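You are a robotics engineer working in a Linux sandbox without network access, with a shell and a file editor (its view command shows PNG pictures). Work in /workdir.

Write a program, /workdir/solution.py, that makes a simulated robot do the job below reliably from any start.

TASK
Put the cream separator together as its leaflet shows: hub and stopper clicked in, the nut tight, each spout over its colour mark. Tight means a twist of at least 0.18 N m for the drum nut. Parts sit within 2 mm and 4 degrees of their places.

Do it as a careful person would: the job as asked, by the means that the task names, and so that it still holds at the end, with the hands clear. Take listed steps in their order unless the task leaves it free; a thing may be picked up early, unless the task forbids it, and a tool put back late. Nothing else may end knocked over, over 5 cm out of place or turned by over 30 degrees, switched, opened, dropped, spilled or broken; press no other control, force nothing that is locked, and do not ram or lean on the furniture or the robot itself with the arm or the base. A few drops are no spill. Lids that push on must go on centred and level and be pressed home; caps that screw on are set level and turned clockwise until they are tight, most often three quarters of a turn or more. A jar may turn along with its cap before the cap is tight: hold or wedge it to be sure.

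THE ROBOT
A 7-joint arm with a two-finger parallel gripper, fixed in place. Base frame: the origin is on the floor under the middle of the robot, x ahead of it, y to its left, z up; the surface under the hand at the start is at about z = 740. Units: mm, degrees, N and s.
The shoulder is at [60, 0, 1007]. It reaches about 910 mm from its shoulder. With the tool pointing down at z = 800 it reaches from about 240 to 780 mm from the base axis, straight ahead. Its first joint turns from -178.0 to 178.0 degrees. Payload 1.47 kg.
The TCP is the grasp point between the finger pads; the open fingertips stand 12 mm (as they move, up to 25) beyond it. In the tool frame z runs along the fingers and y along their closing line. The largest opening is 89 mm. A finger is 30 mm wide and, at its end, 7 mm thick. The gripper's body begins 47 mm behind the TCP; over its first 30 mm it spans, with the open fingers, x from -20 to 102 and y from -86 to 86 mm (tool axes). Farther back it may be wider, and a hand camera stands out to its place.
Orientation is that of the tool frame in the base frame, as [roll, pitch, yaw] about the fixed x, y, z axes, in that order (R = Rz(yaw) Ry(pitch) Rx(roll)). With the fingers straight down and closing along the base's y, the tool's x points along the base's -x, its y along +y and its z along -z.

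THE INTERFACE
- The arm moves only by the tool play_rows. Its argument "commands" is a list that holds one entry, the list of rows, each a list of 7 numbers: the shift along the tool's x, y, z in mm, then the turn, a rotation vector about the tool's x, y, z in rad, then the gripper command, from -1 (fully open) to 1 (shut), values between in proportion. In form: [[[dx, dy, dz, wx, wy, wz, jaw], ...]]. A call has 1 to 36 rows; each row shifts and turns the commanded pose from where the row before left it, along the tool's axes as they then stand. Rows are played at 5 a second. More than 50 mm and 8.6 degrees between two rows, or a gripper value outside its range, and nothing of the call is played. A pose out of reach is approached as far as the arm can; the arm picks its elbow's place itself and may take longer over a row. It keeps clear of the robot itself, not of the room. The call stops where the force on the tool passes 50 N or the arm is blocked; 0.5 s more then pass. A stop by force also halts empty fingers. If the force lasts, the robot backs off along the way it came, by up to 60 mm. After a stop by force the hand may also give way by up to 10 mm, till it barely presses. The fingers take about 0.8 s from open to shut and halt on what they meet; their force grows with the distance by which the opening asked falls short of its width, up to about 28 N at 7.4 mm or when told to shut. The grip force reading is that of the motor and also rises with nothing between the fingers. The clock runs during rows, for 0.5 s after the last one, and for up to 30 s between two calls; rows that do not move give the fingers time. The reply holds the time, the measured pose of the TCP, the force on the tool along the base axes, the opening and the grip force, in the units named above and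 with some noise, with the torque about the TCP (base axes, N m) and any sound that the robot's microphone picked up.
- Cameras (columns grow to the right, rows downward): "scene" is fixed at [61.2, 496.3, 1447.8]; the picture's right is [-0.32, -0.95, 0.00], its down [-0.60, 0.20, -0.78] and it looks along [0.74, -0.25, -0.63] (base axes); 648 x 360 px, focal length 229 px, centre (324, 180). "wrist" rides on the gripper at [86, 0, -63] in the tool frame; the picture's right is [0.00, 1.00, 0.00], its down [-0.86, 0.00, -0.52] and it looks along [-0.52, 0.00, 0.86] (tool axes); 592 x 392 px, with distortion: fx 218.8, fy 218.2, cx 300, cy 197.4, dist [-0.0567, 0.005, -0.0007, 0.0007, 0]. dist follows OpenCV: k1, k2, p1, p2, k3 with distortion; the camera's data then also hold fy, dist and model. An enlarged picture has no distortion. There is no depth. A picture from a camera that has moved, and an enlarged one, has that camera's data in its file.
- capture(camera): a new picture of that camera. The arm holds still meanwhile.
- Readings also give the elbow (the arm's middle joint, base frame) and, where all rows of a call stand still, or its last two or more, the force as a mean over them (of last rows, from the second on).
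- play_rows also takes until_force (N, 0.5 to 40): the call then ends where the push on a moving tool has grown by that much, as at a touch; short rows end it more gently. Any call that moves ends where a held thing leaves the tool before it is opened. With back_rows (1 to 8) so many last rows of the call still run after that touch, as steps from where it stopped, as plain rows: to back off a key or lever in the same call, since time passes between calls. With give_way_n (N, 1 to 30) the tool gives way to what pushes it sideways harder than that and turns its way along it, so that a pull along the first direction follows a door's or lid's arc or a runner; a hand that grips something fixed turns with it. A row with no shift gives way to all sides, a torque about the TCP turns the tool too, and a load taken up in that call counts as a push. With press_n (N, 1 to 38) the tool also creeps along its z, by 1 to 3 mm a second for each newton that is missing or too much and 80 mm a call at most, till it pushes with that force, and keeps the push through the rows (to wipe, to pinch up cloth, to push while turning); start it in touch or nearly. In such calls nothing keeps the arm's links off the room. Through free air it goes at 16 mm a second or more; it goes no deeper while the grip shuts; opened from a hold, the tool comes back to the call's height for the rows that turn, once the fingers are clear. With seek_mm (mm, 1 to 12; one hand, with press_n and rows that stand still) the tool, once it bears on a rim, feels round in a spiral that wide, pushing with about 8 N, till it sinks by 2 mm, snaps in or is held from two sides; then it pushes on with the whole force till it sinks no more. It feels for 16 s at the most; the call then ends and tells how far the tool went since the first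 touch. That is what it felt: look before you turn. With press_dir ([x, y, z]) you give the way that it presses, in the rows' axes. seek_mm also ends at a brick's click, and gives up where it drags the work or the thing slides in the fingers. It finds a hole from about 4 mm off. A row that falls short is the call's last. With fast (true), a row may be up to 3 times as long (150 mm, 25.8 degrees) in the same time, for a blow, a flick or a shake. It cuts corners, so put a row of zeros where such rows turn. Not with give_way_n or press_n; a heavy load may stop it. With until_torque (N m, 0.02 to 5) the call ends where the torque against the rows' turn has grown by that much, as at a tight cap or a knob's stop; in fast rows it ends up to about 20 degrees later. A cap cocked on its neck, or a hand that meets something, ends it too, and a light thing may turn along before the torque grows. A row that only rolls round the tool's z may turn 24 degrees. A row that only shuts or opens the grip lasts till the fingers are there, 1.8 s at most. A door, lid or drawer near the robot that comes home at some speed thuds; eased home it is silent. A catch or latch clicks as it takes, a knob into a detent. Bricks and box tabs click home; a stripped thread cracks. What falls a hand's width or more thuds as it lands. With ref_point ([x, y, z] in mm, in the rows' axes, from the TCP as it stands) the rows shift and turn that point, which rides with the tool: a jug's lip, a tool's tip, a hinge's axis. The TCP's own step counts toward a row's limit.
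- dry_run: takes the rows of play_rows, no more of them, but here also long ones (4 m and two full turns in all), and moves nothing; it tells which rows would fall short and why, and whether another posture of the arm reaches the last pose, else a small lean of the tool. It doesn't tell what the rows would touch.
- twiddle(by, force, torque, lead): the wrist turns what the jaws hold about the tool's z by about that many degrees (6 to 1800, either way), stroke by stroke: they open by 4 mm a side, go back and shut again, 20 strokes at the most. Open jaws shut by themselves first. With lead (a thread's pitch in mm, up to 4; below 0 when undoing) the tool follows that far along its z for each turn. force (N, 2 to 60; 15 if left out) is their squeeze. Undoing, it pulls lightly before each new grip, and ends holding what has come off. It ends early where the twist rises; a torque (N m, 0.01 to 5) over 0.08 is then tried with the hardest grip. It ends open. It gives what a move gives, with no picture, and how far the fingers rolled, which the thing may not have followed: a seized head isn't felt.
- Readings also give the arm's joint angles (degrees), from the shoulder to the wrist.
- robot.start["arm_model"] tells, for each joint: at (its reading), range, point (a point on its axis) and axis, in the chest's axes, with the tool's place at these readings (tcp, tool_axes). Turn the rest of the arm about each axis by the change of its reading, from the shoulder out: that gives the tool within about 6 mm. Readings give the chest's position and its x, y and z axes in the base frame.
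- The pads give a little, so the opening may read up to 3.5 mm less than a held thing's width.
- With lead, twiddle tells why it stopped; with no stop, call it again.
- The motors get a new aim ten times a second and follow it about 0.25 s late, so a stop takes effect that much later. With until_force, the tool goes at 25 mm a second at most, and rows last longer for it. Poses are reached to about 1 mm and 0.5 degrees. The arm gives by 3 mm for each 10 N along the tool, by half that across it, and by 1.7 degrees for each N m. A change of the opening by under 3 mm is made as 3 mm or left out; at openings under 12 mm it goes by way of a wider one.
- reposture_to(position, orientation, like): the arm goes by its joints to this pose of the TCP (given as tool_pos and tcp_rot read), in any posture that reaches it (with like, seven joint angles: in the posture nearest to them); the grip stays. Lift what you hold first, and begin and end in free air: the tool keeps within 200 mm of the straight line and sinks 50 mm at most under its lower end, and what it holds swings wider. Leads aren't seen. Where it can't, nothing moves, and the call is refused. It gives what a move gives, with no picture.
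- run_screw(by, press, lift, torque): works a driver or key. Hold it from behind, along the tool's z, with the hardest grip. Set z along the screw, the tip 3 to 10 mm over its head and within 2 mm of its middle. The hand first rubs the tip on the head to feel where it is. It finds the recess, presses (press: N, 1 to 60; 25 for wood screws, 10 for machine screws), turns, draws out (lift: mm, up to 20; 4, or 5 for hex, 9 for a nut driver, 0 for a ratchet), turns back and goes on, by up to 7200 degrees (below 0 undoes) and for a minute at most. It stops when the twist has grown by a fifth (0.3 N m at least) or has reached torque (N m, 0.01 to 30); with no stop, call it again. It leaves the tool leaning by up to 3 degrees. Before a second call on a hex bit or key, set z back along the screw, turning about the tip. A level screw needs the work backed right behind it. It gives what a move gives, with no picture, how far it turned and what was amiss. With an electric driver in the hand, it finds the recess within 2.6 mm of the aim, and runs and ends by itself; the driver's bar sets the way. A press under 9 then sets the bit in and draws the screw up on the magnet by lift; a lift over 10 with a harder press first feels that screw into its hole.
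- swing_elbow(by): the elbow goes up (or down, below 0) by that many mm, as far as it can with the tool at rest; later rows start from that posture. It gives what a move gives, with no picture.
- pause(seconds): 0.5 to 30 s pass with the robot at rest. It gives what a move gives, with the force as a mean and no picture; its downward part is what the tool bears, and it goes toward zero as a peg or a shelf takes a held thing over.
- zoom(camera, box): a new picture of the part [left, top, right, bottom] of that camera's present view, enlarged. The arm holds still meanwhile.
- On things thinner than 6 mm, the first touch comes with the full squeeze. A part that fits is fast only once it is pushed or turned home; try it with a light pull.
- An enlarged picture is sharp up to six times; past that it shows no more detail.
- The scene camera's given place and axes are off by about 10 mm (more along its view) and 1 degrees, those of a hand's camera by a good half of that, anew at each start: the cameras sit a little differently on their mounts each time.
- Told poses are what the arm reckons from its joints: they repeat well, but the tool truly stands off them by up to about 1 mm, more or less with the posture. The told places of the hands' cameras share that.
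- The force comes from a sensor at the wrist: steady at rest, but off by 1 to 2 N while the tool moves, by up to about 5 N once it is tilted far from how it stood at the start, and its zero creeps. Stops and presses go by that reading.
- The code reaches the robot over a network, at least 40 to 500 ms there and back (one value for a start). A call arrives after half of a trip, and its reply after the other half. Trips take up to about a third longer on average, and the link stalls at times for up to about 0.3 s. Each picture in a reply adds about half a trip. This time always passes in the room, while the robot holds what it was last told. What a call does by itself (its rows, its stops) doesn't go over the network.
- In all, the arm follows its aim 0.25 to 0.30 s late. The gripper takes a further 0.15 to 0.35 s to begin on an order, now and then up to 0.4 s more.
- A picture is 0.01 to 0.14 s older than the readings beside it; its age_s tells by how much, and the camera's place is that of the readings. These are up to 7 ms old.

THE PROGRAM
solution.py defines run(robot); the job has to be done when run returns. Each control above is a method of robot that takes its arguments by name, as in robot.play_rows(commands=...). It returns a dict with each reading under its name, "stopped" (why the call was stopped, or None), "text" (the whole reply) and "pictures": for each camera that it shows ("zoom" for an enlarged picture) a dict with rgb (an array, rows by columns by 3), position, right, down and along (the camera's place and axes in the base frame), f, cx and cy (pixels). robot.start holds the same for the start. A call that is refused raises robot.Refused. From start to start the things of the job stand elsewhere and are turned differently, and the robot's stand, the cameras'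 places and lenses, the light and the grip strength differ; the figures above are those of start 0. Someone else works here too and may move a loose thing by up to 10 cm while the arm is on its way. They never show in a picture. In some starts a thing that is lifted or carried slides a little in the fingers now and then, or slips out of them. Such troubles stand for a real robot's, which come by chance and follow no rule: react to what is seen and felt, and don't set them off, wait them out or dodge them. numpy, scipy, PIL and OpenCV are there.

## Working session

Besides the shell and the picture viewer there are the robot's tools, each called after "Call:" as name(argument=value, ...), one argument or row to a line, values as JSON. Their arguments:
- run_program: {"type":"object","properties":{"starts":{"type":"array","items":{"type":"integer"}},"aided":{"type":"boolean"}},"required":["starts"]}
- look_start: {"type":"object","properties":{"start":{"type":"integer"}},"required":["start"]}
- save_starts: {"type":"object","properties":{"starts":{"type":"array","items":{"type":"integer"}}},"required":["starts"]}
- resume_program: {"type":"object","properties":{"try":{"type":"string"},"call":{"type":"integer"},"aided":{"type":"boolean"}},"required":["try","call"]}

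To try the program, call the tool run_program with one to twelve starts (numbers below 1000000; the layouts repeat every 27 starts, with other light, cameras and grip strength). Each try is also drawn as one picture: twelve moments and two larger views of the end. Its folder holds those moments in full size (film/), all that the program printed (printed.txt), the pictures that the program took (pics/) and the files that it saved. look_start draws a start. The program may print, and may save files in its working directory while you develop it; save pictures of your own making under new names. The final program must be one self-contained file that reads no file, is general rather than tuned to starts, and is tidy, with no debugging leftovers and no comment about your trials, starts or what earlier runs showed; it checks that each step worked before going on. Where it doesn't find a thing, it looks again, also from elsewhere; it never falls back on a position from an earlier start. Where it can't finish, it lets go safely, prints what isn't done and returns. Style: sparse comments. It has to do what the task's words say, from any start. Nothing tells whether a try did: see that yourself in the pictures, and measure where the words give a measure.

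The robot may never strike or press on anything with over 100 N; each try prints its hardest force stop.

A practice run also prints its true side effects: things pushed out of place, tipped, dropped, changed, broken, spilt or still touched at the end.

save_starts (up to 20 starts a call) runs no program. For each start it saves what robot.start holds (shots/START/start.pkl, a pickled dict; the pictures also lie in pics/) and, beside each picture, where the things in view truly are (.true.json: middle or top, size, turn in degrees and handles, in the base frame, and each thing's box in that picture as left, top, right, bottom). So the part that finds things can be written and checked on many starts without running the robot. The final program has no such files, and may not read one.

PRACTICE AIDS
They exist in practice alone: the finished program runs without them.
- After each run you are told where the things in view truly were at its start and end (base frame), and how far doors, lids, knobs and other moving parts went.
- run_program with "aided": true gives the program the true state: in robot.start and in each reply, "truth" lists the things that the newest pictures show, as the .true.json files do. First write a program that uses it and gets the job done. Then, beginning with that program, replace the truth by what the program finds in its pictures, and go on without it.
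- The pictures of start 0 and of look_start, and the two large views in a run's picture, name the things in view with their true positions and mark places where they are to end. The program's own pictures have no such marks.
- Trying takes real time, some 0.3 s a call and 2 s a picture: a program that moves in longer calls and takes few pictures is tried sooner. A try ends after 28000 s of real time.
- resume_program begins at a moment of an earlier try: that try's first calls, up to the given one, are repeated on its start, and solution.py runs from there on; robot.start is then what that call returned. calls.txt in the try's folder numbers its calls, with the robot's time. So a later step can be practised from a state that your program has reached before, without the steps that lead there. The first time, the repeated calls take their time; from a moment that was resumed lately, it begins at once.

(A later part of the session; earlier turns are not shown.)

```bash
cd /workdir; cat src/i_job.py
```

```text
# ---------------------------------------------------------------- the job

STEPS = [(HUB, 84), (GASKET, 92), *((DISC, 94 + 5 * i) for i in range(5)), (NECKED, 119), (HOOD, 96), (NUT, 150),
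         (SKIM, 90), (CREAM, 126), (CHAMBER, 162), (FLOAT, 171), (BOWL, 188), (STOPPER, 201)]
# How far above its seat a part may be let go, and the push with which it is set down.
RELEASE = {HUB: (11, 7), GASKET: (2.5, 3), DISC: (None, 3), NECKED: (None, 3), HOOD: (2.5, 6), NUT: (11.5, 4),
           FLOAT: (3, 3), STOPPER: (7, 5)}
PRESSED = HUB, NUT, STOPPER
STEM_LEDGE, TWIST = 132, .27


def stance(shape, tool):
    """How a part stands to its seat when let go: the gasket tilts, to keep the fingers off the hub's stem."""
    if shape is not GASKET:
        return Pose()
    out = unit(tool.p * [1, 1, 0])
    return Pose().turned(turn(np.cross(UP, out), 28), out * shape.radius).shifted(-.5 * out)


class Job(Worker):
    def __init__(self, robot):
        super().__init__(robot)
        self.steps, self.marks, self.shunned = list(STEPS), {}, []
        self.last_seen, self.placed = {}, False

    # ------------------------------------------------------------ planning

    def mark(self, shape):
        """The bearing of a spout's mark on the housing."""
        scene = self.scene
        base, found = self.marks.get(shape, (None, None))
        if base is not None and norm(base.p - scene.base.p) < 4:
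            return found
        toward = self.azimuth(scene.base.p) + (135 if shape is SKIM else 225)
        for side in (0, 60, -60, 120, -120, 180, 30, -30):
            for _ in range(2):
                view = self.look(around(scene.base.p, 90, 100), slant(toward + side + 180, 38), 250.)
                if not self.place_tower([view]):
                    self.find_tower()
                    continue
                found = find_mark(shape.colour, scene.base, [view], scene.others()[:len(scene.loose)] + scene.tower[1:])
                if found is None:
                    break
                self.marks[shape] = scene.base, found
                if abs(wrap(found - bearing(view.pose.p - scene.base.p))) < 35:
                    return found
                toward = found - side
            if shape in self.marks and self.marks[shape][0] is scene.base:
                return self.marks[shape][1]
        raise Stuck(f'the mark for the {shape.name} was not found')

    def seat(self, shape, height):
        """Where a part belongs: in the ring beneath it, and as near the housing's axis as that allows."""
        ring = [place.p for part, place in self.scene.built if part.radius > 50][-1]
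        p = self.scene.base.p + at_height(ring * (.6 if shape.radius > 50 else 1), height)
        return Pose(p, turn(UP, self.marks[shape][1]) if shape.has_chute else np.eye(3))

    def seats(self, shape, height):
        if shape.has_chute:
            self.mark(shape)
        return [self.seat(shape, height) * Pose(R=turn(UP, yaw)) for yaw in range(0, 360, 360 if shape.has_chute else 20)]

    def best_seat(self, shape, grip, tool, seats, room, costs=0.):
        """The tool's pose for setting down a part held that way, and its cost."""
        poses = [seat * stance(shape, tool) * tool for seat in seats]
        q, effort = self.effort(poses, [pose.shifted(UP * 90) for pose in poses])
        lift = UP * {DISC: 6, NECKED: 6, NUT: 8, FLOAT: 1, GASKET: 3}.get(shape, 0)

        def extra(i):
            gap, floor = room.gaps(poses[i].shifted(lift), grip.parting, links=self.kinematics.links(q[i]))
            return crowding(gap, -2, 4) + crowding(floor, -3, -2)

        best, cost = cheapest(effort + costs, extra)
        return None if best is None else poses[best], cost

    def plan(self, thing, seats=()):
        """The best way to take the thing, such that it can also be set on one of the seats."""
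        ways, room, cloud, known = grasps(thing), Room(self.scene, thing), thing.cloud, {}
        tools = [thing.pose * way.tool for way in ways]
        q, costs = self.effort(tools, [t.shifted(UP * 50) for t in tools], [t.shifted(-55 * t.axis) for t in tools])
        for pose in self.shunned:
            costs += [4 * (norm(t.p - pose.p) < 15 and abs(t.R[:, 1] @ pose.R[:, 1]) > .95) for t in tools]

        def extra(i):
            grip, tool, links = ways[i].grip, tools[i], self.kinematics.links(q[i])
            tool = tool.shifted(tool.axis * (finger_tip(grip.width) - finger_tip(grip.opening)))
            gap, floor = room.gaps(tool, grip.opening, links=links)
            cost = crowding(gap, 0, 7) + (crowding(floor, -2.5, -.5) if grip.shallow else crowding(floor, .3, 2))
            if cost < np.inf:
                cost += crowding(Room.nearest(cloud, tool, hand_boxes(grip.opening)), 1, 3)
                cost += crowding(min(min(room.gaps(tool.shifted(-d * tool.axis), grip.opening)) for d in (25, 55)), 0, 7)
            if seats and cost < np.inf:
                local = ways[i].tool
                key = i if thing.shape.has_chute else (grip, *np.round([*local.R[2], local.p[2], norm(local.p)], 2))
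                if key not in known:
                    known[key] = self.best_seat(thing.shape, grip, local, seats, room)[1]
                cost += known[key]
            return cost

        best, cost = cheapest(costs + [way.cost for way in ways], extra)
        return (None if best is None else ways[best]), cost

    # ------------------------------------------------------------ taking

    def locate(self, shape):
        """The loose thing of that shape that is best taken next, searching for it if need be."""
        scene = self.scene
        wanted = [step[0] for step in self.steps]
        for attempt in range(5):
            missing = list(wanted)
            for thing in scene.loose:
                missing.remove(thing.shape)
            if shape not in missing or (attempt > 2 and missing.count(shape) < wanted.count(shape)):
                return max((thing for thing in scene.loose if thing.shape is shape),
                           key=lambda thing: thing.middle[2] - .02 * norm(thing.middle - scene.base.p))
            spot = self.last_seen.get(shape)
            if attempt < 2 and spot is not None:
                self.search(missing, spot, (0, 180) if attempt else (-70, 70), (0, 90, 108, 180) if attempt else None)
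            elif 2 <= attempt < 4:
                self.survey(wanted, (-70, 70) if attempt == 2 else (0, 180))
        raise Stuck(f'the {shape.name} was not found')

    def forget(self, thing):
        self.scene.loose.remove(thing)
        self.last_seen[thing.shape] = thing.middle

    def confirm(self, thing):
        """Looks at the thing from where the hand is; tells how far it was from where it was thought."""
        view, others = self.photo(np.vstack([thing.cloud, around(thing.middle, thing.shape.extent + 15)])), self.scene.others(thing)
        levels = () if thing.middle[2] > TABLE + 80 else (TABLE, MAT, MAT + 8)
        now = settle(thing, [view], others, levels, 16)
        moved = max(norm(now.middle - thing.middle), angle(now.pose.axis, thing.pose.axis) / 2)
        if now.score < .33 or moved > 12:
            self.forget(thing)
            raise Mishap(f'the {thing.shape.name} is not where it was')
        if now.pose.tilt > 1 and thing.views and moved < 6:
            both = settle(now, [view] + thing.views[:2], others, levels, 6)
            if judge(now.shape, both.pose, [view], others, 1., (.3, .3, .3, .5)).score > .88 * now.score:
                now = both
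        if now.shape.has_chute:
            aim_chute(now, [view] + thing.views[:2] * int(moved < 3), others)
        thing.pose, thing.views = now.pose, [view] + thing.views * int(moved < 6)
        return moved

    def pick(self, thing, seats=()):
        """Takes the thing and lifts it; False if there is no way to."""
        arm = self.arm
        for _ in range(4):
            way, _ = self.plan(thing, seats)
            if way is None:
                return False
            if abs(arm.opening - way.grip.opening) > 3:
                arm.grip(way.grip.opening)
            self.travel(thing.pose * way.tool * Pose(-55 * UP))
            if self.confirm(thing) < 2:
                break
        self.close_on(thing, way.grip, thing.pose * way.tool)
        self.forget(thing)
        held = arm.pose.inverse() * thing.pose
        self.held, self.grip = Thing(thing.shape, held.shifted(-Y_AXIS * (held * way.tool).p[1])), way.grip
        arm.play(arm.rows([arm.pose.shifted(UP * 12)], 3.) + arm.rows([arm.pose.shifted(UP * 30)], 8.))
        self.check_hold()
        return True

    def close_on(self, thing, grip, tool):
        arm, axis = self.arm, tool.axis
        growth = finger_tip(grip.width) - finger_tip(grip.opening)
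        touched = arm.feel(tool.shifted(-7 * axis), force=4., step=4.)
        if not touched:
            arm.move(tool.shifted(-7 * axis))
            touched = arm.feel(tool.shifted(axis * (growth + 1.5) * grip.shallow), step=1.2)
        short = (tool.p - arm.pose.p) @ axis + growth
        if not touched or short < 2 + .3 * grip.reaches[-1]:
            if touched:
                arm.shift(-axis * growth)
            arm.grip(0)
            if abs(arm.opening - grip.width + .5) < (3.5 if grip.width > 6 else 2.6):
                return
            arm.grip(grip.opening)
        arm.shift(-55 * axis)
        self.shunned.append(tool)
        self.forget(thing)
        raise Mishap(f'the fingers did not get round the {thing.shape.name}')

    def in_the_way(self, thing):
        """Loose things near the thing, the nearest first, each with whether it lies on it."""
        rows, own = [], thing.cloud[::2]
        for other in self.scene.loose:
            if other is not thing and norm(other.middle - thing.middle) < other.shape.extent + thing.shape.extent + 30:
                d = other.cloud[::2, None] - own
                over = (norm(d[..., :2]) < 2.5) & (d[..., 2] > 0)
                rows.append((norm(d).min(), other, over.sum() > 2 * np.sum((norm(d[..., :2]) < 2.5) & (d[..., 2] < 0)) + 1))
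        return [(other, on) for gap, other, on in sorted(rows, key=lambda row: row[0]) if gap < 30]

    def set_aside(self, thing, seats=()):
        """Moves the thing to where there is room, turned so that it can be taken to the seats."""
        if not self.pick(thing):
            return False
        self.lay_down(seats)
        return True

    def lay_down(self, seats=()):
        scene, shape = self.scene, self.held.shape
        self.sight_held(self.photo((self.arm.pose * self.held.pose)(shape.cloud)))
        now, room = self.arm.pose * self.held.pose, Room(scene)
        rest = min(shape.rests, key=lambda tilt: abs(tilt - now.tilt))
        R = swing(now.axis, -slant(bearing(now.axis) + 180, rest)) @ now.R
        left, right = scene.boards
        places, costs = [], []
        for along, depth in product(np.linspace(-.2, 1.2, 25), range(-90, 170, 30)):
            spot = left((0, depth, 0)) * (1 - along) + right((0, depth, 0)) * along
            levels = scene.level(around(spot, shape.extent + 12))
            free = min(norm(room.points[:, :2] - spot[:2]).min() - shape.extent, 45)
            if np.ptp(levels) == 0 and free > 12 and norm((spot - left((43, -113, 0)))[:2]) > shape.extent + 50:
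                for yaw in range(0, 360, 30):
                    turned = turn(UP, yaw) @ R
                    places.append(Pose(at_height(spot - turned @ shape.middle, levels[0] - shape.lowest(turned)), turned))
                    costs.append(norm(spot - now.p) / 150 - free / 8 + ((norm((spot - scene.shoulder)[:2]) - 540) / 90) ** 2
                                 + (rest > 0) * (wrap(bearing(turned[:, 2]) - self.azimuth(spot) - 180) / 90) ** 2)
        tool, costs = self.held.pose.inverse(), np.array(costs)
        for _ in range(12):
            goal = self.best_seat(None, self.grip, tool, places, room, costs)[0] if places else None
            if goal is None:
                break
            laid = Thing(shape, goal * self.held.pose)
            if not seats or self.plan(laid, seats)[1] < 25:
                self.travel(goal.shifted(UP * 20))
                self.arm.feel(goal.shifted(-UP * 3), force=2.5)
                self.check_hold()
                self.let_go()
                scene.loose.append(laid)
                return
            costs += [9 * (norm(place.p - laid.pose.p) < 70 and angle(place.axis, laid.pose.axis) < 20) for place in places]
        raise Stuck(f'there is no room to lay down the {shape.name}')

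    def let_go(self):
        arm, shape = self.arm, self.held.shape
        self.last_seen[shape], self.held = (arm.pose * self.held.pose)(shape.middle), None
        arm.grip(self.grip.parting)
        back = UP if shape is GASKET else -arm.pose.axis
        arm.play(arm.rows([arm.pose.shifted(back * 20)], 5.) + arm.rows([arm.pose.shifted(back * 35)], 12.))

    # ------------------------------------------------------------ putting on

    def sight_held(self, view):
        """Brings the held part's place in the fingers up to date."""
        tool, (shape, pose) = view.tool, self.held
        pose, pads, others = tool * pose, tool((0, 0, finger_tip(self.grip.width) - 5)), self.scene.others()
        slack = (6, 3 if self.grip.radius else .4, 6, 8)
        best = polish(shape, pose, [view], others, slack, tool.R)
        if best.score < .58:
            slid = [pose.turned(turn(tool.R[:, 1], a), pads).shifted(d * tool.axis) for a in range(-30, 31, 10) for d in (0, 6)]
            slid = best_of([judge(shape, start, [view], others, 3., slack, tool.R) for start in slid])
            slid = polish(shape, slid.pose, [view], others, slack, tool.R, 10)
            best = slid if slid.score > 1.1 * best.score else best
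        if best.score > .25:
            if shape.has_chute:
                aim_chute(best, [view], others, 6.)
            self.held.pose = tool.inverse() * best.pose

    def goal(self, height):
        """The tool's pose that sets the held part on its seat, turning it no more than needed."""
        shape, pose = self.held
        seat, tilt = self.seat(shape, height), stance(shape, pose.inverse())
        now = self.arm.pose * pose * tilt.inverse()
        return Pose(seat.p, seat.R if shape.has_chute else swing(now.axis, UP) @ now.R) * tilt * pose.inverse()

    def sight(self, height):
        """Sees the held part and the tower in one picture."""
        shape, pose = self.held
        view = self.photo(np.vstack([(self.arm.pose * pose)(shape.cloud), around(self.scene.base.p + UP * max(height, 96), 62)]))
        self.sight_held(view)
        return self.place_tower([view], others=[(shape, self.arm.pose * self.held.pose)])

    def carry_over(self, height):
        """Brings the held part over the tower; returns how far above its seat it then is."""
        scene, shape = self.scene, self.held.shape
        above = 26 if shape in (FLOAT, STOPPER) else max(scene.top - height + 12, 22)
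        for _ in range(4):
            before = self.held.pose
            goal, _ = self.best_seat(shape, self.grip, before.inverse(), self.seats(shape, height), Room(scene))
            if goal is None:
                break
            aside = -unit(goal.R[:, 0] * [1, 1, 0]) * (50 if shape.radius > 50 else 0)
            self.travel(goal.shifted(UP * (above + 25) + aside))
            if not self.sight(height):
                self.find_tower()
            elif angle(before.axis, self.held.pose.axis) < 6:
                return above
        self.lay_down()
        raise Mishap(f'the {shape.name} lay badly in the fingers')

    def line_up(self, height, above):
        """Looks and corrects until the held part is straight over its seat."""
        arm = self.arm
        for looks in range(5):
            goal = self.goal(height).shifted(UP * above)
            off = max(norm(goal.p - arm.pose.p), angle(goal.R.T, arm.pose.R.T).max())
            if looks and off < 2.5:
                break
            if arm.feel(goal, force=5., step=5.):
                arm.shift(UP * 10)
            self.check_hold()
            self.sight(height)

    def put_on(self, height):
        shape = self.held.shape
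        above = self.carry_over(height)
        for spread in (1.1, 1.1, 2.2):
            self.line_up(height, above)
            if shape.radius > 50:
                self.line_up(height, 15)
            if self.lower(height, spread):
                return self.let_go()
            self.arm.shift(UP * 10)
        self.arm.shift(UP * above)
        self.lay_down()
        raise Mishap(f'the {shape.name} did not go on')

    def lower(self, height, spread):
        """Lowers the held part till it is near enough its seat; where it catches, tries beside."""
        arm, shape, goal = self.arm, self.held.shape, self.goal(height)
        enough, push = RELEASE.get(shape, (2.5, 3.5))
        if enough is None:
            enough, goal = STEM_LEDGE - height - 5, goal.shifted(UP * 5)
        for beside in (np.zeros(3), *(spread * heading(np.array([0., 180, 90, 270]) + self.azimuth(goal.p)))):
            aim = goal.shifted(beside)
            arm.move(Pose(at_height(aim.p, arm.pose.p[2]), aim.R))
            arm.feel(aim.shifted(-UP * (1 + push / 2)), force=push)
            self.check_hold()
            if arm.pose.p[2] - goal.p[2] < enough:
                return True
            arm.shift(UP * (3 + push / 2))
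        return False

    # ------------------------------------------------------------ making sure

    def inspect(self, shape, height):
        """The part as it now sits on the tower, and whether that is right."""
        scene, seat = self.scene, self.seat(shape, height)
        points = np.vstack([seat(shape.cloud), around(seat.p, 62)])
        toward = bearing(seat.R[:, 0]) + 180 if shape.has_chute else self.azimuth(seat.p)
        views = [self.photo(points)]
        for side in (30, -60, None):
            self.place_tower(views[-1:], others=[(shape, seat)])
            seat, others = self.seat(shape, height), scene.others()
            free = best_of([judge(shape, seat.shifted(UP * z), views, others, 3., (5, 5, 8, 10)) for z in (0, 4, 9, 18)])
            free = settle(free, views, others, (), 10)
            level = judge(shape, seat, views, others, 2.5, (3, 3, .05, .03))
            thing = level if level.score > .92 * free.score else free
            aimed = not shape.has_chute or aim_chute(thing, views, others)
            right = aimed and self.sits(thing, seat)
            if right or side is None:
                return thing, right
            views = views[-1:] + [self.look(points, slant(toward + side, 22), 220.)]

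    @staticmethod
    def sits(thing, seat):
        """Whether the part is on its seat, or, if it has yet to be pressed or screwed home, ready for that."""
        d, shape = thing.pose.p - seat.p, thing.shape
        off, high, tilt = (2.5, RELEASE[shape][0] + 1, 9) if shape in PRESSED else (1.6, 1.6, 2.5)
        turned = shape.has_chute and angle(thing.pose.R[:, 0], seat.R[:, 0]) > 2.5
        return thing.score > .25 and norm(d[:2]) < off and -3 < d[2] < high and thing.pose.tilt < tilt and not turned

    def over_axis(self, level, opening, wrist=None):
        """Brings the upright hand over the tower with its finger ends at that level."""
        arm, scene = self.arm, self.scene
        point = scene.base(at_height(scene.built[-1][1].p, level + finger_tip(opening)))
        poses = [Pose(point, tool_down(yaw)) for yaw in range(0, 360, 15)]
        costs = 0. if wrist is None else ((np.degrees(self.kinematics.reach(poses)[0][:, 6]) - wrist) / 30) ** 2
        pose = self.choose(poses, costs, -20., 10., opening)
        arm.grip(opening)
        self.travel(pose.shifted(UP * 15))
        arm.move(pose)
        return pose

    def touch(self, pose, level):
        """Feels down from the pose for a top that should be at the level; tells how much higher it is."""
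        arm = self.arm
        aim = Pose(at_height(pose.p, self.scene.base.p[2] + level + finger_tip(arm.opening)), pose.R)
        if not arm.feel(aim.shifted(UP * 5), step=3.):
            arm.feel(aim.shifted(-UP * 4), step=1.)
        return arm.pose.p[2] - aim.p[2]

    def press_home(self, level):
        """Presses a part's top till it clicks, giving way sideways so as not to drag the tower."""
        arm = self.arm
        pose = self.over_axis(level + 20, 0.)
        arm.rest(3)
        free = arm.force
        self.touch(pose, level)
        for _ in range(24):
            arm.rest(2)
            force = arm.force - free
            if force[2] > (12 if arm.clicks else 41):
                break
            step = np.r_[np.clip(.17 * force[:2], -1, 1), -1.6] @ arm.pose.R
            arm.play([[*step, 0, 0, 0, arm.jaw]])
        arm.move(pose.shifted(UP * 10), step=4.)
        if arm.clicks:
            return True
        arm.move(pose)
        high = self.touch(pose, level)
        arm.move(pose)
        return abs(high) < 1.2

    def stacked(self, level):
        """Feels on both sides of the stem whether the discs stand as high as they should."""
        pose = self.over_axis(self.scene.top + 14, 23.)
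        for _ in range(3):
            high = self.touch(pose, level)
            if high < 2:
                break
            self.arm.feel(self.arm.pose.shifted(-UP * 6), force=7.)
            self.arm.shift(UP * 12)
            pose = Pose(pose.p, pose.R @ turn(UP, -60 * np.sign(self.arm.joints[6])))
            self.arm.move(pose)
        self.arm.move(pose)
        return high

    def tighten(self, nut, height):
        """Screws the nut down and tries its twist; tells whether it is tight on the hood."""
        arm = self.arm
        pose = self.over_axis(self.scene.top + 8, NUT.radius * 2 + 10, -70)
        arm.feel(Pose(at_height(pose.p, min(nut.pose.p[2], self.scene.base.p[2] + height + 11) + 3 + finger_tip(34)), pose.R))
        arm.grip(0)
        arm.play([[0, 0, 0, 0, 0, np.radians(10), arm.jaw]] * 12, press_n=5, until_torque=.3)
        tight = False
        for _ in range(5):
            arm.note(self.robot.twiddle(by=1800, force=15, torque=.3, lead=1.5))
            if 'torque' in (arm.stopped or ''):
                tight = self.holds_twist()
                if tight:
                    break
        arm.grip(NUT.radius * 2 + 10)
        arm.shift(UP * 30)
        pose = self.over_axis(self.scene.top + 8, 23.)
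        high = self.touch(pose, height + NUT.height)
        arm.move(pose)
        return tight and abs(high) < 2

    def holds_twist(self):
        arm = self.arm
        arm.rest(3)
        free = arm.twist
        arm.grip(0)
        for _ in range(15):
            arm.play([[0, 0, 0, 0, 0, np.radians(1), arm.jaw]])
            if arm.twist - free > TWIST:
                break
        tight = arm.twist - free > TWIST
        arm.grip(NUT.radius * 2 + 10)
        return tight

    def secure(self, shape, height):
        """Finishes the part that was put on and counts it to the tower; where it sits wrong, it is loose again."""
        scene, place = self.scene, Pose(UP * height)
        if shape in (DISC, NECKED) and abs(self.stacked(height + shape.height)) < 2:
            scene.built.append((shape, place))
            return True
        thing, right = self.inspect(shape, height)
        if shape.radius > 50 or shape in (FLOAT, STOPPER):
            place = Pose(at_height(thing.pose.p - scene.base.p, height), swing(thing.pose.axis, UP) @ thing.pose.R)
        if right and shape in PRESSED:
            scene.built.append((shape, place))
            try:
                right = self.tighten(thing, height) if shape is NUT else self.press_home(height + shape.height)
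            finally:
                scene.built.pop()
        if right and shape not in (DISC, NECKED):
            scene.built.append((shape, place))
            return True
        if thing.score > .3:
            scene.loose.append(thing)
        return False

    # ------------------------------------------------------------ the steps

    def attempt(self, shape, height):
        seats = self.seats(shape, height)
        if self.held and self.held.shape is not shape:
            self.lay_down()
        if not self.held and not self.placed:
            thing = self.locate(shape)
            near = self.in_the_way(thing)
            for other, on in near:
                if on and self.set_aside(other):
                    return False
            if not self.pick(thing, seats):
                if not (self.set_aside(thing, seats) or any(self.set_aside(other) for other, _ in near)):
                    self.forget(thing)
                    raise Mishap(f'there is no way to take the {shape.name}')
                return False
        if not self.placed:
            self.arm.clicks = 0
            self.put_on(height)
            self.placed = True
        secured, self.placed = self.secure(shape, height), False
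        if not secured:
            raise Mishap(f'the {shape.name} does not sit right')
        return True

    def mount(self, shape, height):
        for _ in range(10):
            try:
                if self.attempt(shape, height):
                    return
            except Mishap as mishap:
                print(f'Trying again: {mishap}.')
                if not self.held:
                    self.last_seen.setdefault(shape, self.arm.pose.p)
        raise Stuck(f'the {shape.name} could not be put on')

    def assemble(self):
        self.get_bearings()
        self.survey([shape for shape, _ in self.steps])
        while self.steps:
            self.mount(*self.steps[0])
            self.steps.pop(0)

    def withdraw(self):
        """Lays down what is still in the hand, and takes the hand clear."""
        for _ in range(3):
            try:
                if self.held:
                    self.lay_down()
            except (Stuck, Mishap) as trouble:
                print(f'Laying down: {trouble}.')
        self.arm.shift(UP * 60)


def run(robot):
    job = Job(robot)
    try:
        job.assemble()
        print('The cream separator is put together.')
    except (Stuck, Mishap) as trouble:
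        print(f'Stopped: {trouble}. Not put on: {", ".join(shape.name for shape, _ in job.steps)}.')
    job.withdraw()
```

```bash
cd /workdir; cat src/h_worker.py src/g_grips.py
```

```text
# ---------------------------------------------------------------- moving about and looking

class Mishap(Exception):
    """Something is not as it was taken to be; the step can be tried again."""


class Stuck(Exception):
    """The job can't go on."""


def slant(toward, degrees):
    """A direction that points down, tipped toward a bearing."""
    return heading(toward) * np.sin(np.radians(degrees)) - UP * np.cos(np.radians(degrees))


def around(centre, reach, height=0.):
    return centre + np.vstack([heading(np.arange(0, 360, 30.)) * reach + UP * z for z in (0, height)])


class Worker:
    def __init__(self, robot):
        self.robot, self.arm, self.camera = robot, Arm(robot), Camera(robot.start)
        self.kinematics = self.arm.kinematics
        self.scene = Scene(self.kinematics.shoulder)
        self.held, self.grip = None, None

    def azimuth(self, point):
        return bearing(point - self.scene.shoulder)

    def effort(self, poses, *others):
        """Joint angles for the poses and what it costs to get there, and to the poses beside them."""
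        q, cost = self.kinematics.reach(poses)
        cost = cost + np.abs(q - self.arm.joints) @ [.5, .2, 0, .2, .3, .3, .35]
        for beside in others:
            cost += .5 * self.kinematics.solve([b.p for b in beside], [b.R for b in beside], q)[1]
        return q, cost

    def choose(self, poses, costs=0., least=20., ample=45., opening=None):
        room = Room(self.scene)
        q, effort = self.effort(poses)
        best, _ = cheapest(costs + effort, lambda i: crowding(min(room.gaps(
            poses[i], opening or self.arm.opening, self.held, self.kinematics.links(q[i]))), least, ample))
        if best is None:
            raise Mishap('there is no room for the hand')
        return poses[best]

    def check_hold(self):
        if self.held and self.arm.opening < .45 * self.grip.width:
            shape, self.held = self.held.shape, None
            raise Mishap(f'the {shape.name} slipped out of the fingers')

    def route(self, goal):
        """A way to the goal on which the joints turn evenly, raised where it passes over things."""
        arm, room = self.arm, Room(self.scene)
        end = self.kinematics.reach([goal])[0][0]
        count = int(max(norm(goal.p - arm.pose.p) / 25, np.abs(end - arm.joints)[4:].max() / .13,
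                        abs(wrap(self.azimuth(goal.p) - self.azimuth(arm.pose.p))) / 3)) + 2
        t = np.linspace(0, 1, count)[:, None]
        q = arm.joints + t * (end - arm.joints)
        p, R, links, _ = self.kinematics.forward(q)
        sag = np.linspace(arm.pose.p[2], goal.p[2], count) - p[:, 2]
        p += ((1 - t) * (arm.pose.p - p[0]) + t * (goal.p - p[-1])) * [1, 1, 0] + UP * sag[:, None]
        R[0], R[-1] = arm.pose.R, goal.R

        def gap(i, lift=0):
            return min(room.gaps(Pose(p[i] + UP * lift, R[i]), arm.opening, self.held, links[i] + UP * (sag[i] + lift)))

        way = np.r_[0, np.cumsum(norm(np.diff(p, axis=0)) + 100 * norm(np.diff(R[..., 0], axis=0)))]
        need = np.minimum(np.minimum(gap(0) + .3 * way, gap(-1) + .3 * (way[-1] - way)), 26) - 1
        lifts = np.array([next((lift for lift in range(0, 330, 15) if gap(i, lift) >= need[i]), 0) for i in range(count)])
        last = gap(-1)
        z = np.pad(np.where(lifts > 0, p[:, 2] + lifts, 0), 1)
        z = np.maximum(p[:, 2], np.max([z[:-2], z[1:-1], z[2:]], 0))
        p[:, 2] = np.minimum(np.maximum.accumulate(z), np.maximum.accumulate(z[::-1])[::-1])
        for _ in range(5):
            far = ~np.isfinite(self.kinematics.solve(p, R, q)[1]) & (norm((p - self.scene.shoulder)[:, :2]) > 550)
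            if not far.any():
                break
            p[far] -= 10 * heading(self.azimuth(p[far]))
        return [Pose(*pose) for pose in zip(p, R)] + [goal], end, last

    def travel(self, goal):
        arm = self.arm
        for attempt in range(4):
            path, joints, gap = self.route(goal)
            path.reverse()
            slow = 1
            while gap < 35 and slow < len(path) and norm(path[slow].p - goal.p) < 35 - gap:
                slow += 1
            if gap >= 35:
                arm.move(*path[::-1], step=36.)
            elif arm.move(*path[:slow - 1:-1], step=36.):
                arm.feel(*path[slow - 1::-1], force=8., step=5.)
            self.check_hold()
            off = max(norm(arm.pose.p - goal.p), 2 * angle(arm.pose.R.T, goal.R.T).max())
            if off < 3:
                return
            if arm.stopped and 'force' in arm.stopped:
                arm.shift(UP * 30)
                raise Mishap('the hand met something on its way')
            if attempt and arm.shift(UP * 80):
                arm.jump(goal.shifted(UP * 80), joints)
        raise Mishap('the arm does not get there')

    def photo(self, points=None):
        height, width = self.camera.picture['rgb'].shape[:2]
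        box = [0, 0, width, height] if points is None else self.camera.box(self.arm.pose, points)
        return View(self.robot.zoom(camera='wrist', box=box)['pictures']['zoom'], self.camera, self.arm.opening)

    def look(self, points, along, distance=270., aim=(0, -.2), yaw=None):
        """Brings the camera to see the points along about that direction, and takes a picture."""
        target, poses, costs = (points.min(0) + points.max(0)) / 2, [], []
        for turned, pitch, more in product(range(0, 360, 15), range(-10, 70, 10), (0, 50, 110)):
            R = tool_down(turned, pitch)
            eye = Pose(R=R) * self.camera.mount
            ray = eye.R @ unit([*aim, 1])
            poses.append(Pose(target - (distance + more) * ray - eye.p, R))
            costs.append((angle(ray, along) / 8) ** 2 + more / 20 + (0 if yaw is None else (wrap(turned - yaw) / 20) ** 2))
            for shape, pose in self.scene.tower[::4]:
                if norm((pose.p - target)[:2]) > 90:
                    line = np.linspace(target, target - distance * ray, 12)
                    costs[-1] += 3 * np.any((norm((line - pose.p)[:, :2]) < 90) & (line[:, 2] < pose.p[2] + shape.height))
        if not self.held and self.arm.jaw > -1:
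            self.arm.grip(FULLY_OPEN)
        self.travel(self.choose(poses, np.array(costs), 35., 60.))
        return self.photo(points)

    def scan(self, spots, sides=(-70, 70), reach=125.):
        views = []
        for side in sides:
            views += [self.look(around(spot, reach, 30), slant(self.azimuth(spot) + side, 20)) for spot in spots]
            spots = spots[::-1]
        return views

    def sweep(self, offset):
        """Wide pictures of all that lies around the robot."""
        azimuths = np.arange(-45, 100, 28) + offset
        views = []
        for azimuth in azimuths[::1 if self.azimuth(self.arm.pose.p) < 25 else -1]:
            pose = Pose(at_height(self.scene.shoulder, 1030 + abs(offset) * 3) + 450 * heading(azimuth), tool_down(azimuth, 36))
            if self.arm.jump(pose, self.kinematics.reach([pose])[0][0]):
                views.append(self.photo())
        return views

    def get_bearings(self):
        """Finds the boards and the housing, and on the housing the camera's true place."""
        scene, views = self.scene, []
        for offset in (0, 14, -10):
            views += self.sweep(offset)
            boards = find_boards(views, scene.shoulder)
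            if boards:
                grid = level_grid(at_height((boards[0].p + boards[1].p) / 2, TABLE + 4), 400, 6.)
                found = [thing for view in views for thing in detect([HOUSING], [view], grid)]
                if found:
                    break
        else:
            raise Stuck('the boards and the housing were not found')
        scene.lay_out(boards, views)
        self.align_camera(max(found, key=lambda thing: thing.score * thing.views[0].scale(thing.middle)).pose.p)
        scene.lay_out(find_boards(views, scene.shoulder) or boards, views)

    def align_camera(self, spot):
        stations = [(-130, 15, 230, (.45, -.3)), (-80, 25, 200, (-.5, -.25)), (-30, 20, 300, (.7, -.45)),
                    (10, -10, 190, (0, -.1)), (50, 25, 290, (-.7, -.4)), (95, 5, 210, (0, -.45)), (140, 20, 240, (.3, -.1))]
        sightings = []
        for _ in range(4):
            for yaw, tip, distance, aim in stations:
                yaw += self.azimuth(spot)
                view = self.look(around(at_height(spot, TABLE), 100, 100), slant(yaw + 180, tip), distance, aim, yaw)
                for shape, pose in detect([HOUSING], [view], level_grid(at_height(spot, TABLE + 4), 130)):
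                    thing = judge(shape, Pose(pose(shape.middle) - shape.middle), [view], slack=(20, 20, 20, 1))
                    sightings.append((view, view.pose.local(thing.pose((0, 0, 90)))))
                    spot = thing.pose.p
            stations.reverse()
            if len(sightings) >= 6:
                spot, errors = calibrate(self.camera, sightings[-9:])
                if np.mean(errors < 1) > .8:
                    self.scene.base = Pose(spot)
                    return
        raise Stuck('the housing could not be measured')

    def survey(self, shapes, sides=(-70, 70), rests=None):
        """Looks over the whole table for the shapes; takes what it finds as the loose things."""
        scene = self.scene
        left, right = scene.boards
        spots = [left((x, y, 0)) for x, y in ((-105, -100), (-105, 115), (105, -100), (105, 115))]
        spots += [(left((0, 150, 0)) + right((0, 150, 0))) / 2]
        spots += [right((x, y, 0)) for x, y in ((-95, 110), (-95, -95), (105, 110), (105, -95))]
        views = self.scan(spots, sides)
        scene.boards = find_boards(views, scene.shoulder) or scene.boards
        self.place_tower(views_of(scene.tower[0], views), 8.)
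        scene.loose = []
        grid = level_grid(at_height((left.p + right.p) / 2, TABLE + 6), 620)
        scene.loose = detect(shapes, views, grid, scene.others(), rests, scene.on_table(grid))
        scene.unknown_top = None
        scene.place_boards(views)
        return views

    def search(self, shapes, spot, sides=(-70, 70), rests=None):
        """Looks around a spot for the shapes, and adds what it finds to the loose things."""
        spot = at_height(spot, TABLE + 6)
        grid, views = level_grid(spot, 200), self.scan([spot], sides, 140.)
        found = detect(shapes, views, grid, self.scene.others(), rests, self.scene.on_table(grid))
        self.scene.loose += found
        return found

    def place_tower(self, views, reach=3., others=()):
        """Brings the tower's place up to date; tells whether it showed there."""
        scene = self.scene
        starts = [scene.base] + [scene.base.shifted(heading(a) * reach) for a in range(0, 360, 90) if reach > 3]
        pose, share = max((fit(scene.showing, start, views, 3., (10, 10, .02, .01, .01), [*scene.loose, *others]) for start in starts),
                          key=lambda result: result[1])
        if share > .25:
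            scene.base = pose
        return share > .25

    def find_tower(self):
        """Looks for the housing afresh, with all that is on it."""
        scene = self.scene
        spot, top = scene.base.p, scene.top
        for side in (180, 90, -90, 0):
            view = self.look(around(spot, 170, top), slant(self.azimuth(spot) + side, 15), 330.)
            shape, place = max(scene.showing, key=lambda part: (part[0].radius > 50, part[1].p[2]))
            for guess in guesses(shape, [view], level_grid(spot + place.p + UP * 4, 150), (0,), 3):
                scene.base = Pose(at_height(guess.middle, spot[2]), scene.base.R)
                if self.place_tower([view], 8.):
                    return
            scene.base = Pose(spot, scene.base.R)
        raise Stuck('the housing is no longer to be found')


# ---------------------------------------------------------------- ways to take a part

class Grip(NamedTuple):
    radius: float     # of the point between the pads
    height: float     # of that point over the part's base
    reaches: tuple    # how far the finger ends may go beyond that point
    width: float
    slack: float      # how much wider the fingers come in
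    lean: float       # the most that the hand may lean about the closing line
    cost: float = 0.

    @property
    def opening(self):
        return self.width + self.slack

    @property
    def parting(self):
        """The opening at which the part is let go."""
        return 14. if self.shallow and self.radius else self.width + 8

    @property
    def shallow(self):
        """So low a rim that the fingers have to go right down to the surface."""
        return self.reaches[-1] <= 3


RIM = Grip(0, 2, (5, 2), 50, 8, 12)
GRIPS = {
    HUB: [Grip(0, 52, (14, 9), 18, 16, 80), Grip(0, 68, (9,), 16, 16, 80, 1)],
    GASKET: [Grip(26.7, 3, (3,), 8.8, 7.2, 0)],
    DISC: [RIM],
    NECKED: [RIM, Grip(0, 22, (3.5,), 24.6, 10, 20, 2)],
    HOOD: [Grip(0, 22, (15, 10), 62, 12, 40), Grip(0, 51, (5.5,), 35, 10, 20, 2)],
    NUT: [Grip(0, 9, (7, 5), 34, 10, 36)],
    SKIM: [Grip(55.2, 36, (20, 16, 12), 4.6, 16, 30)],
    CREAM: [Grip(55.2, 36, (20, 14), 4.6, 16, 30)],
    CHAMBER: [Grip(55.2, 26, (14,), 4.6, 16, 48)],
    FLOAT: [Grip(0, 12, (7.5, 5), 48, 10, 36)],
    BOWL: [Grip(0, 21, (9,), 21.6, 14, 16), Grip(77.8, 60, (11,), 4.5, 16, 36, 3)],
    STOPPER: [Grip(0, 60, (9, 6.5), 22, 12, 72)],
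}


class Grasp(NamedTuple):
    grip: Grip
    tool: Pose        # in the part's frame
    cost: float


def grasps(thing):
    """All the ways to take the thing as it lies."""
    up = thing.pose.R[2]
    lying = abs(up[2]) < .6
    if not lying:
        up = UP * np.sign(up[2])
    found = []
    for grip in GRIPS[thing.shape]:
        if lying:
            turns = [bearing(up) + 90 + roll for roll in (0, -12, 12, -24, 24, -36, 36)]
            leans = [side * lean for lean in range(30, 151, 6) for side in (-1, 1)]
        else:
            turns = range(0, 360 if grip.radius else 180, 15)
            leans = [lean + 180 * (up[2] < 0) for lean in np.arange(-80, 81, 4) if abs(lean) <= grip.lean
                     and (abs(lean) < 10 or lean % 8 == 0 or abs(lean) > grip.lean - 4)]
        for yaw, lean, flip, reach in product(turns, leans, (0, 180), grip.reaches):
            R = tool_down(yaw - 90, lean) @ turn(UP, flip)
            slope = np.arctan2(-R[:, 0] @ up, -R[:, 2] @ up)
            if abs(slope) > np.radians(62):
                continue
            sine, cosine = max(abs(np.sin(slope)), 1e-6), np.cos(slope)
            side = np.clip(15 - reach * (1 - .6 * cosine) / sine, 0, 10)
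            depth = (reach - (15 - side) * sine) / cosine
            pad = np.array([np.sign(slope) * side, 0, finger_tip(grip.width) - depth])
            cost = grip.cost + (np.degrees(slope) / (40 if lying else .45 * grip.lean + 6)) ** 2
            cost += 1.5 * grip.reaches.index(reach) + (abs(R[:, 1] @ up) / .3) ** 2
            found.append(Grasp(grip, Pose(heading(yaw) * grip.radius + UP * grip.height - R @ pad, R), cost))
    return found


def cheapest(costs, extra):
    """The index with the least sum of cost and extra(index), working out few extras; None if all are infinite."""
    best, least = None, np.inf
    for i in np.argsort(costs):
        if costs[i] >= least:
            break
        total = costs[i] + extra(i)
        if total < least:
            best, least = i, total
    return best, least


def crowding(gap, least, ample):
    return np.inf if gap < least else 8 * max(1 - (gap - least) / (ample - least), 0) ** 2
```

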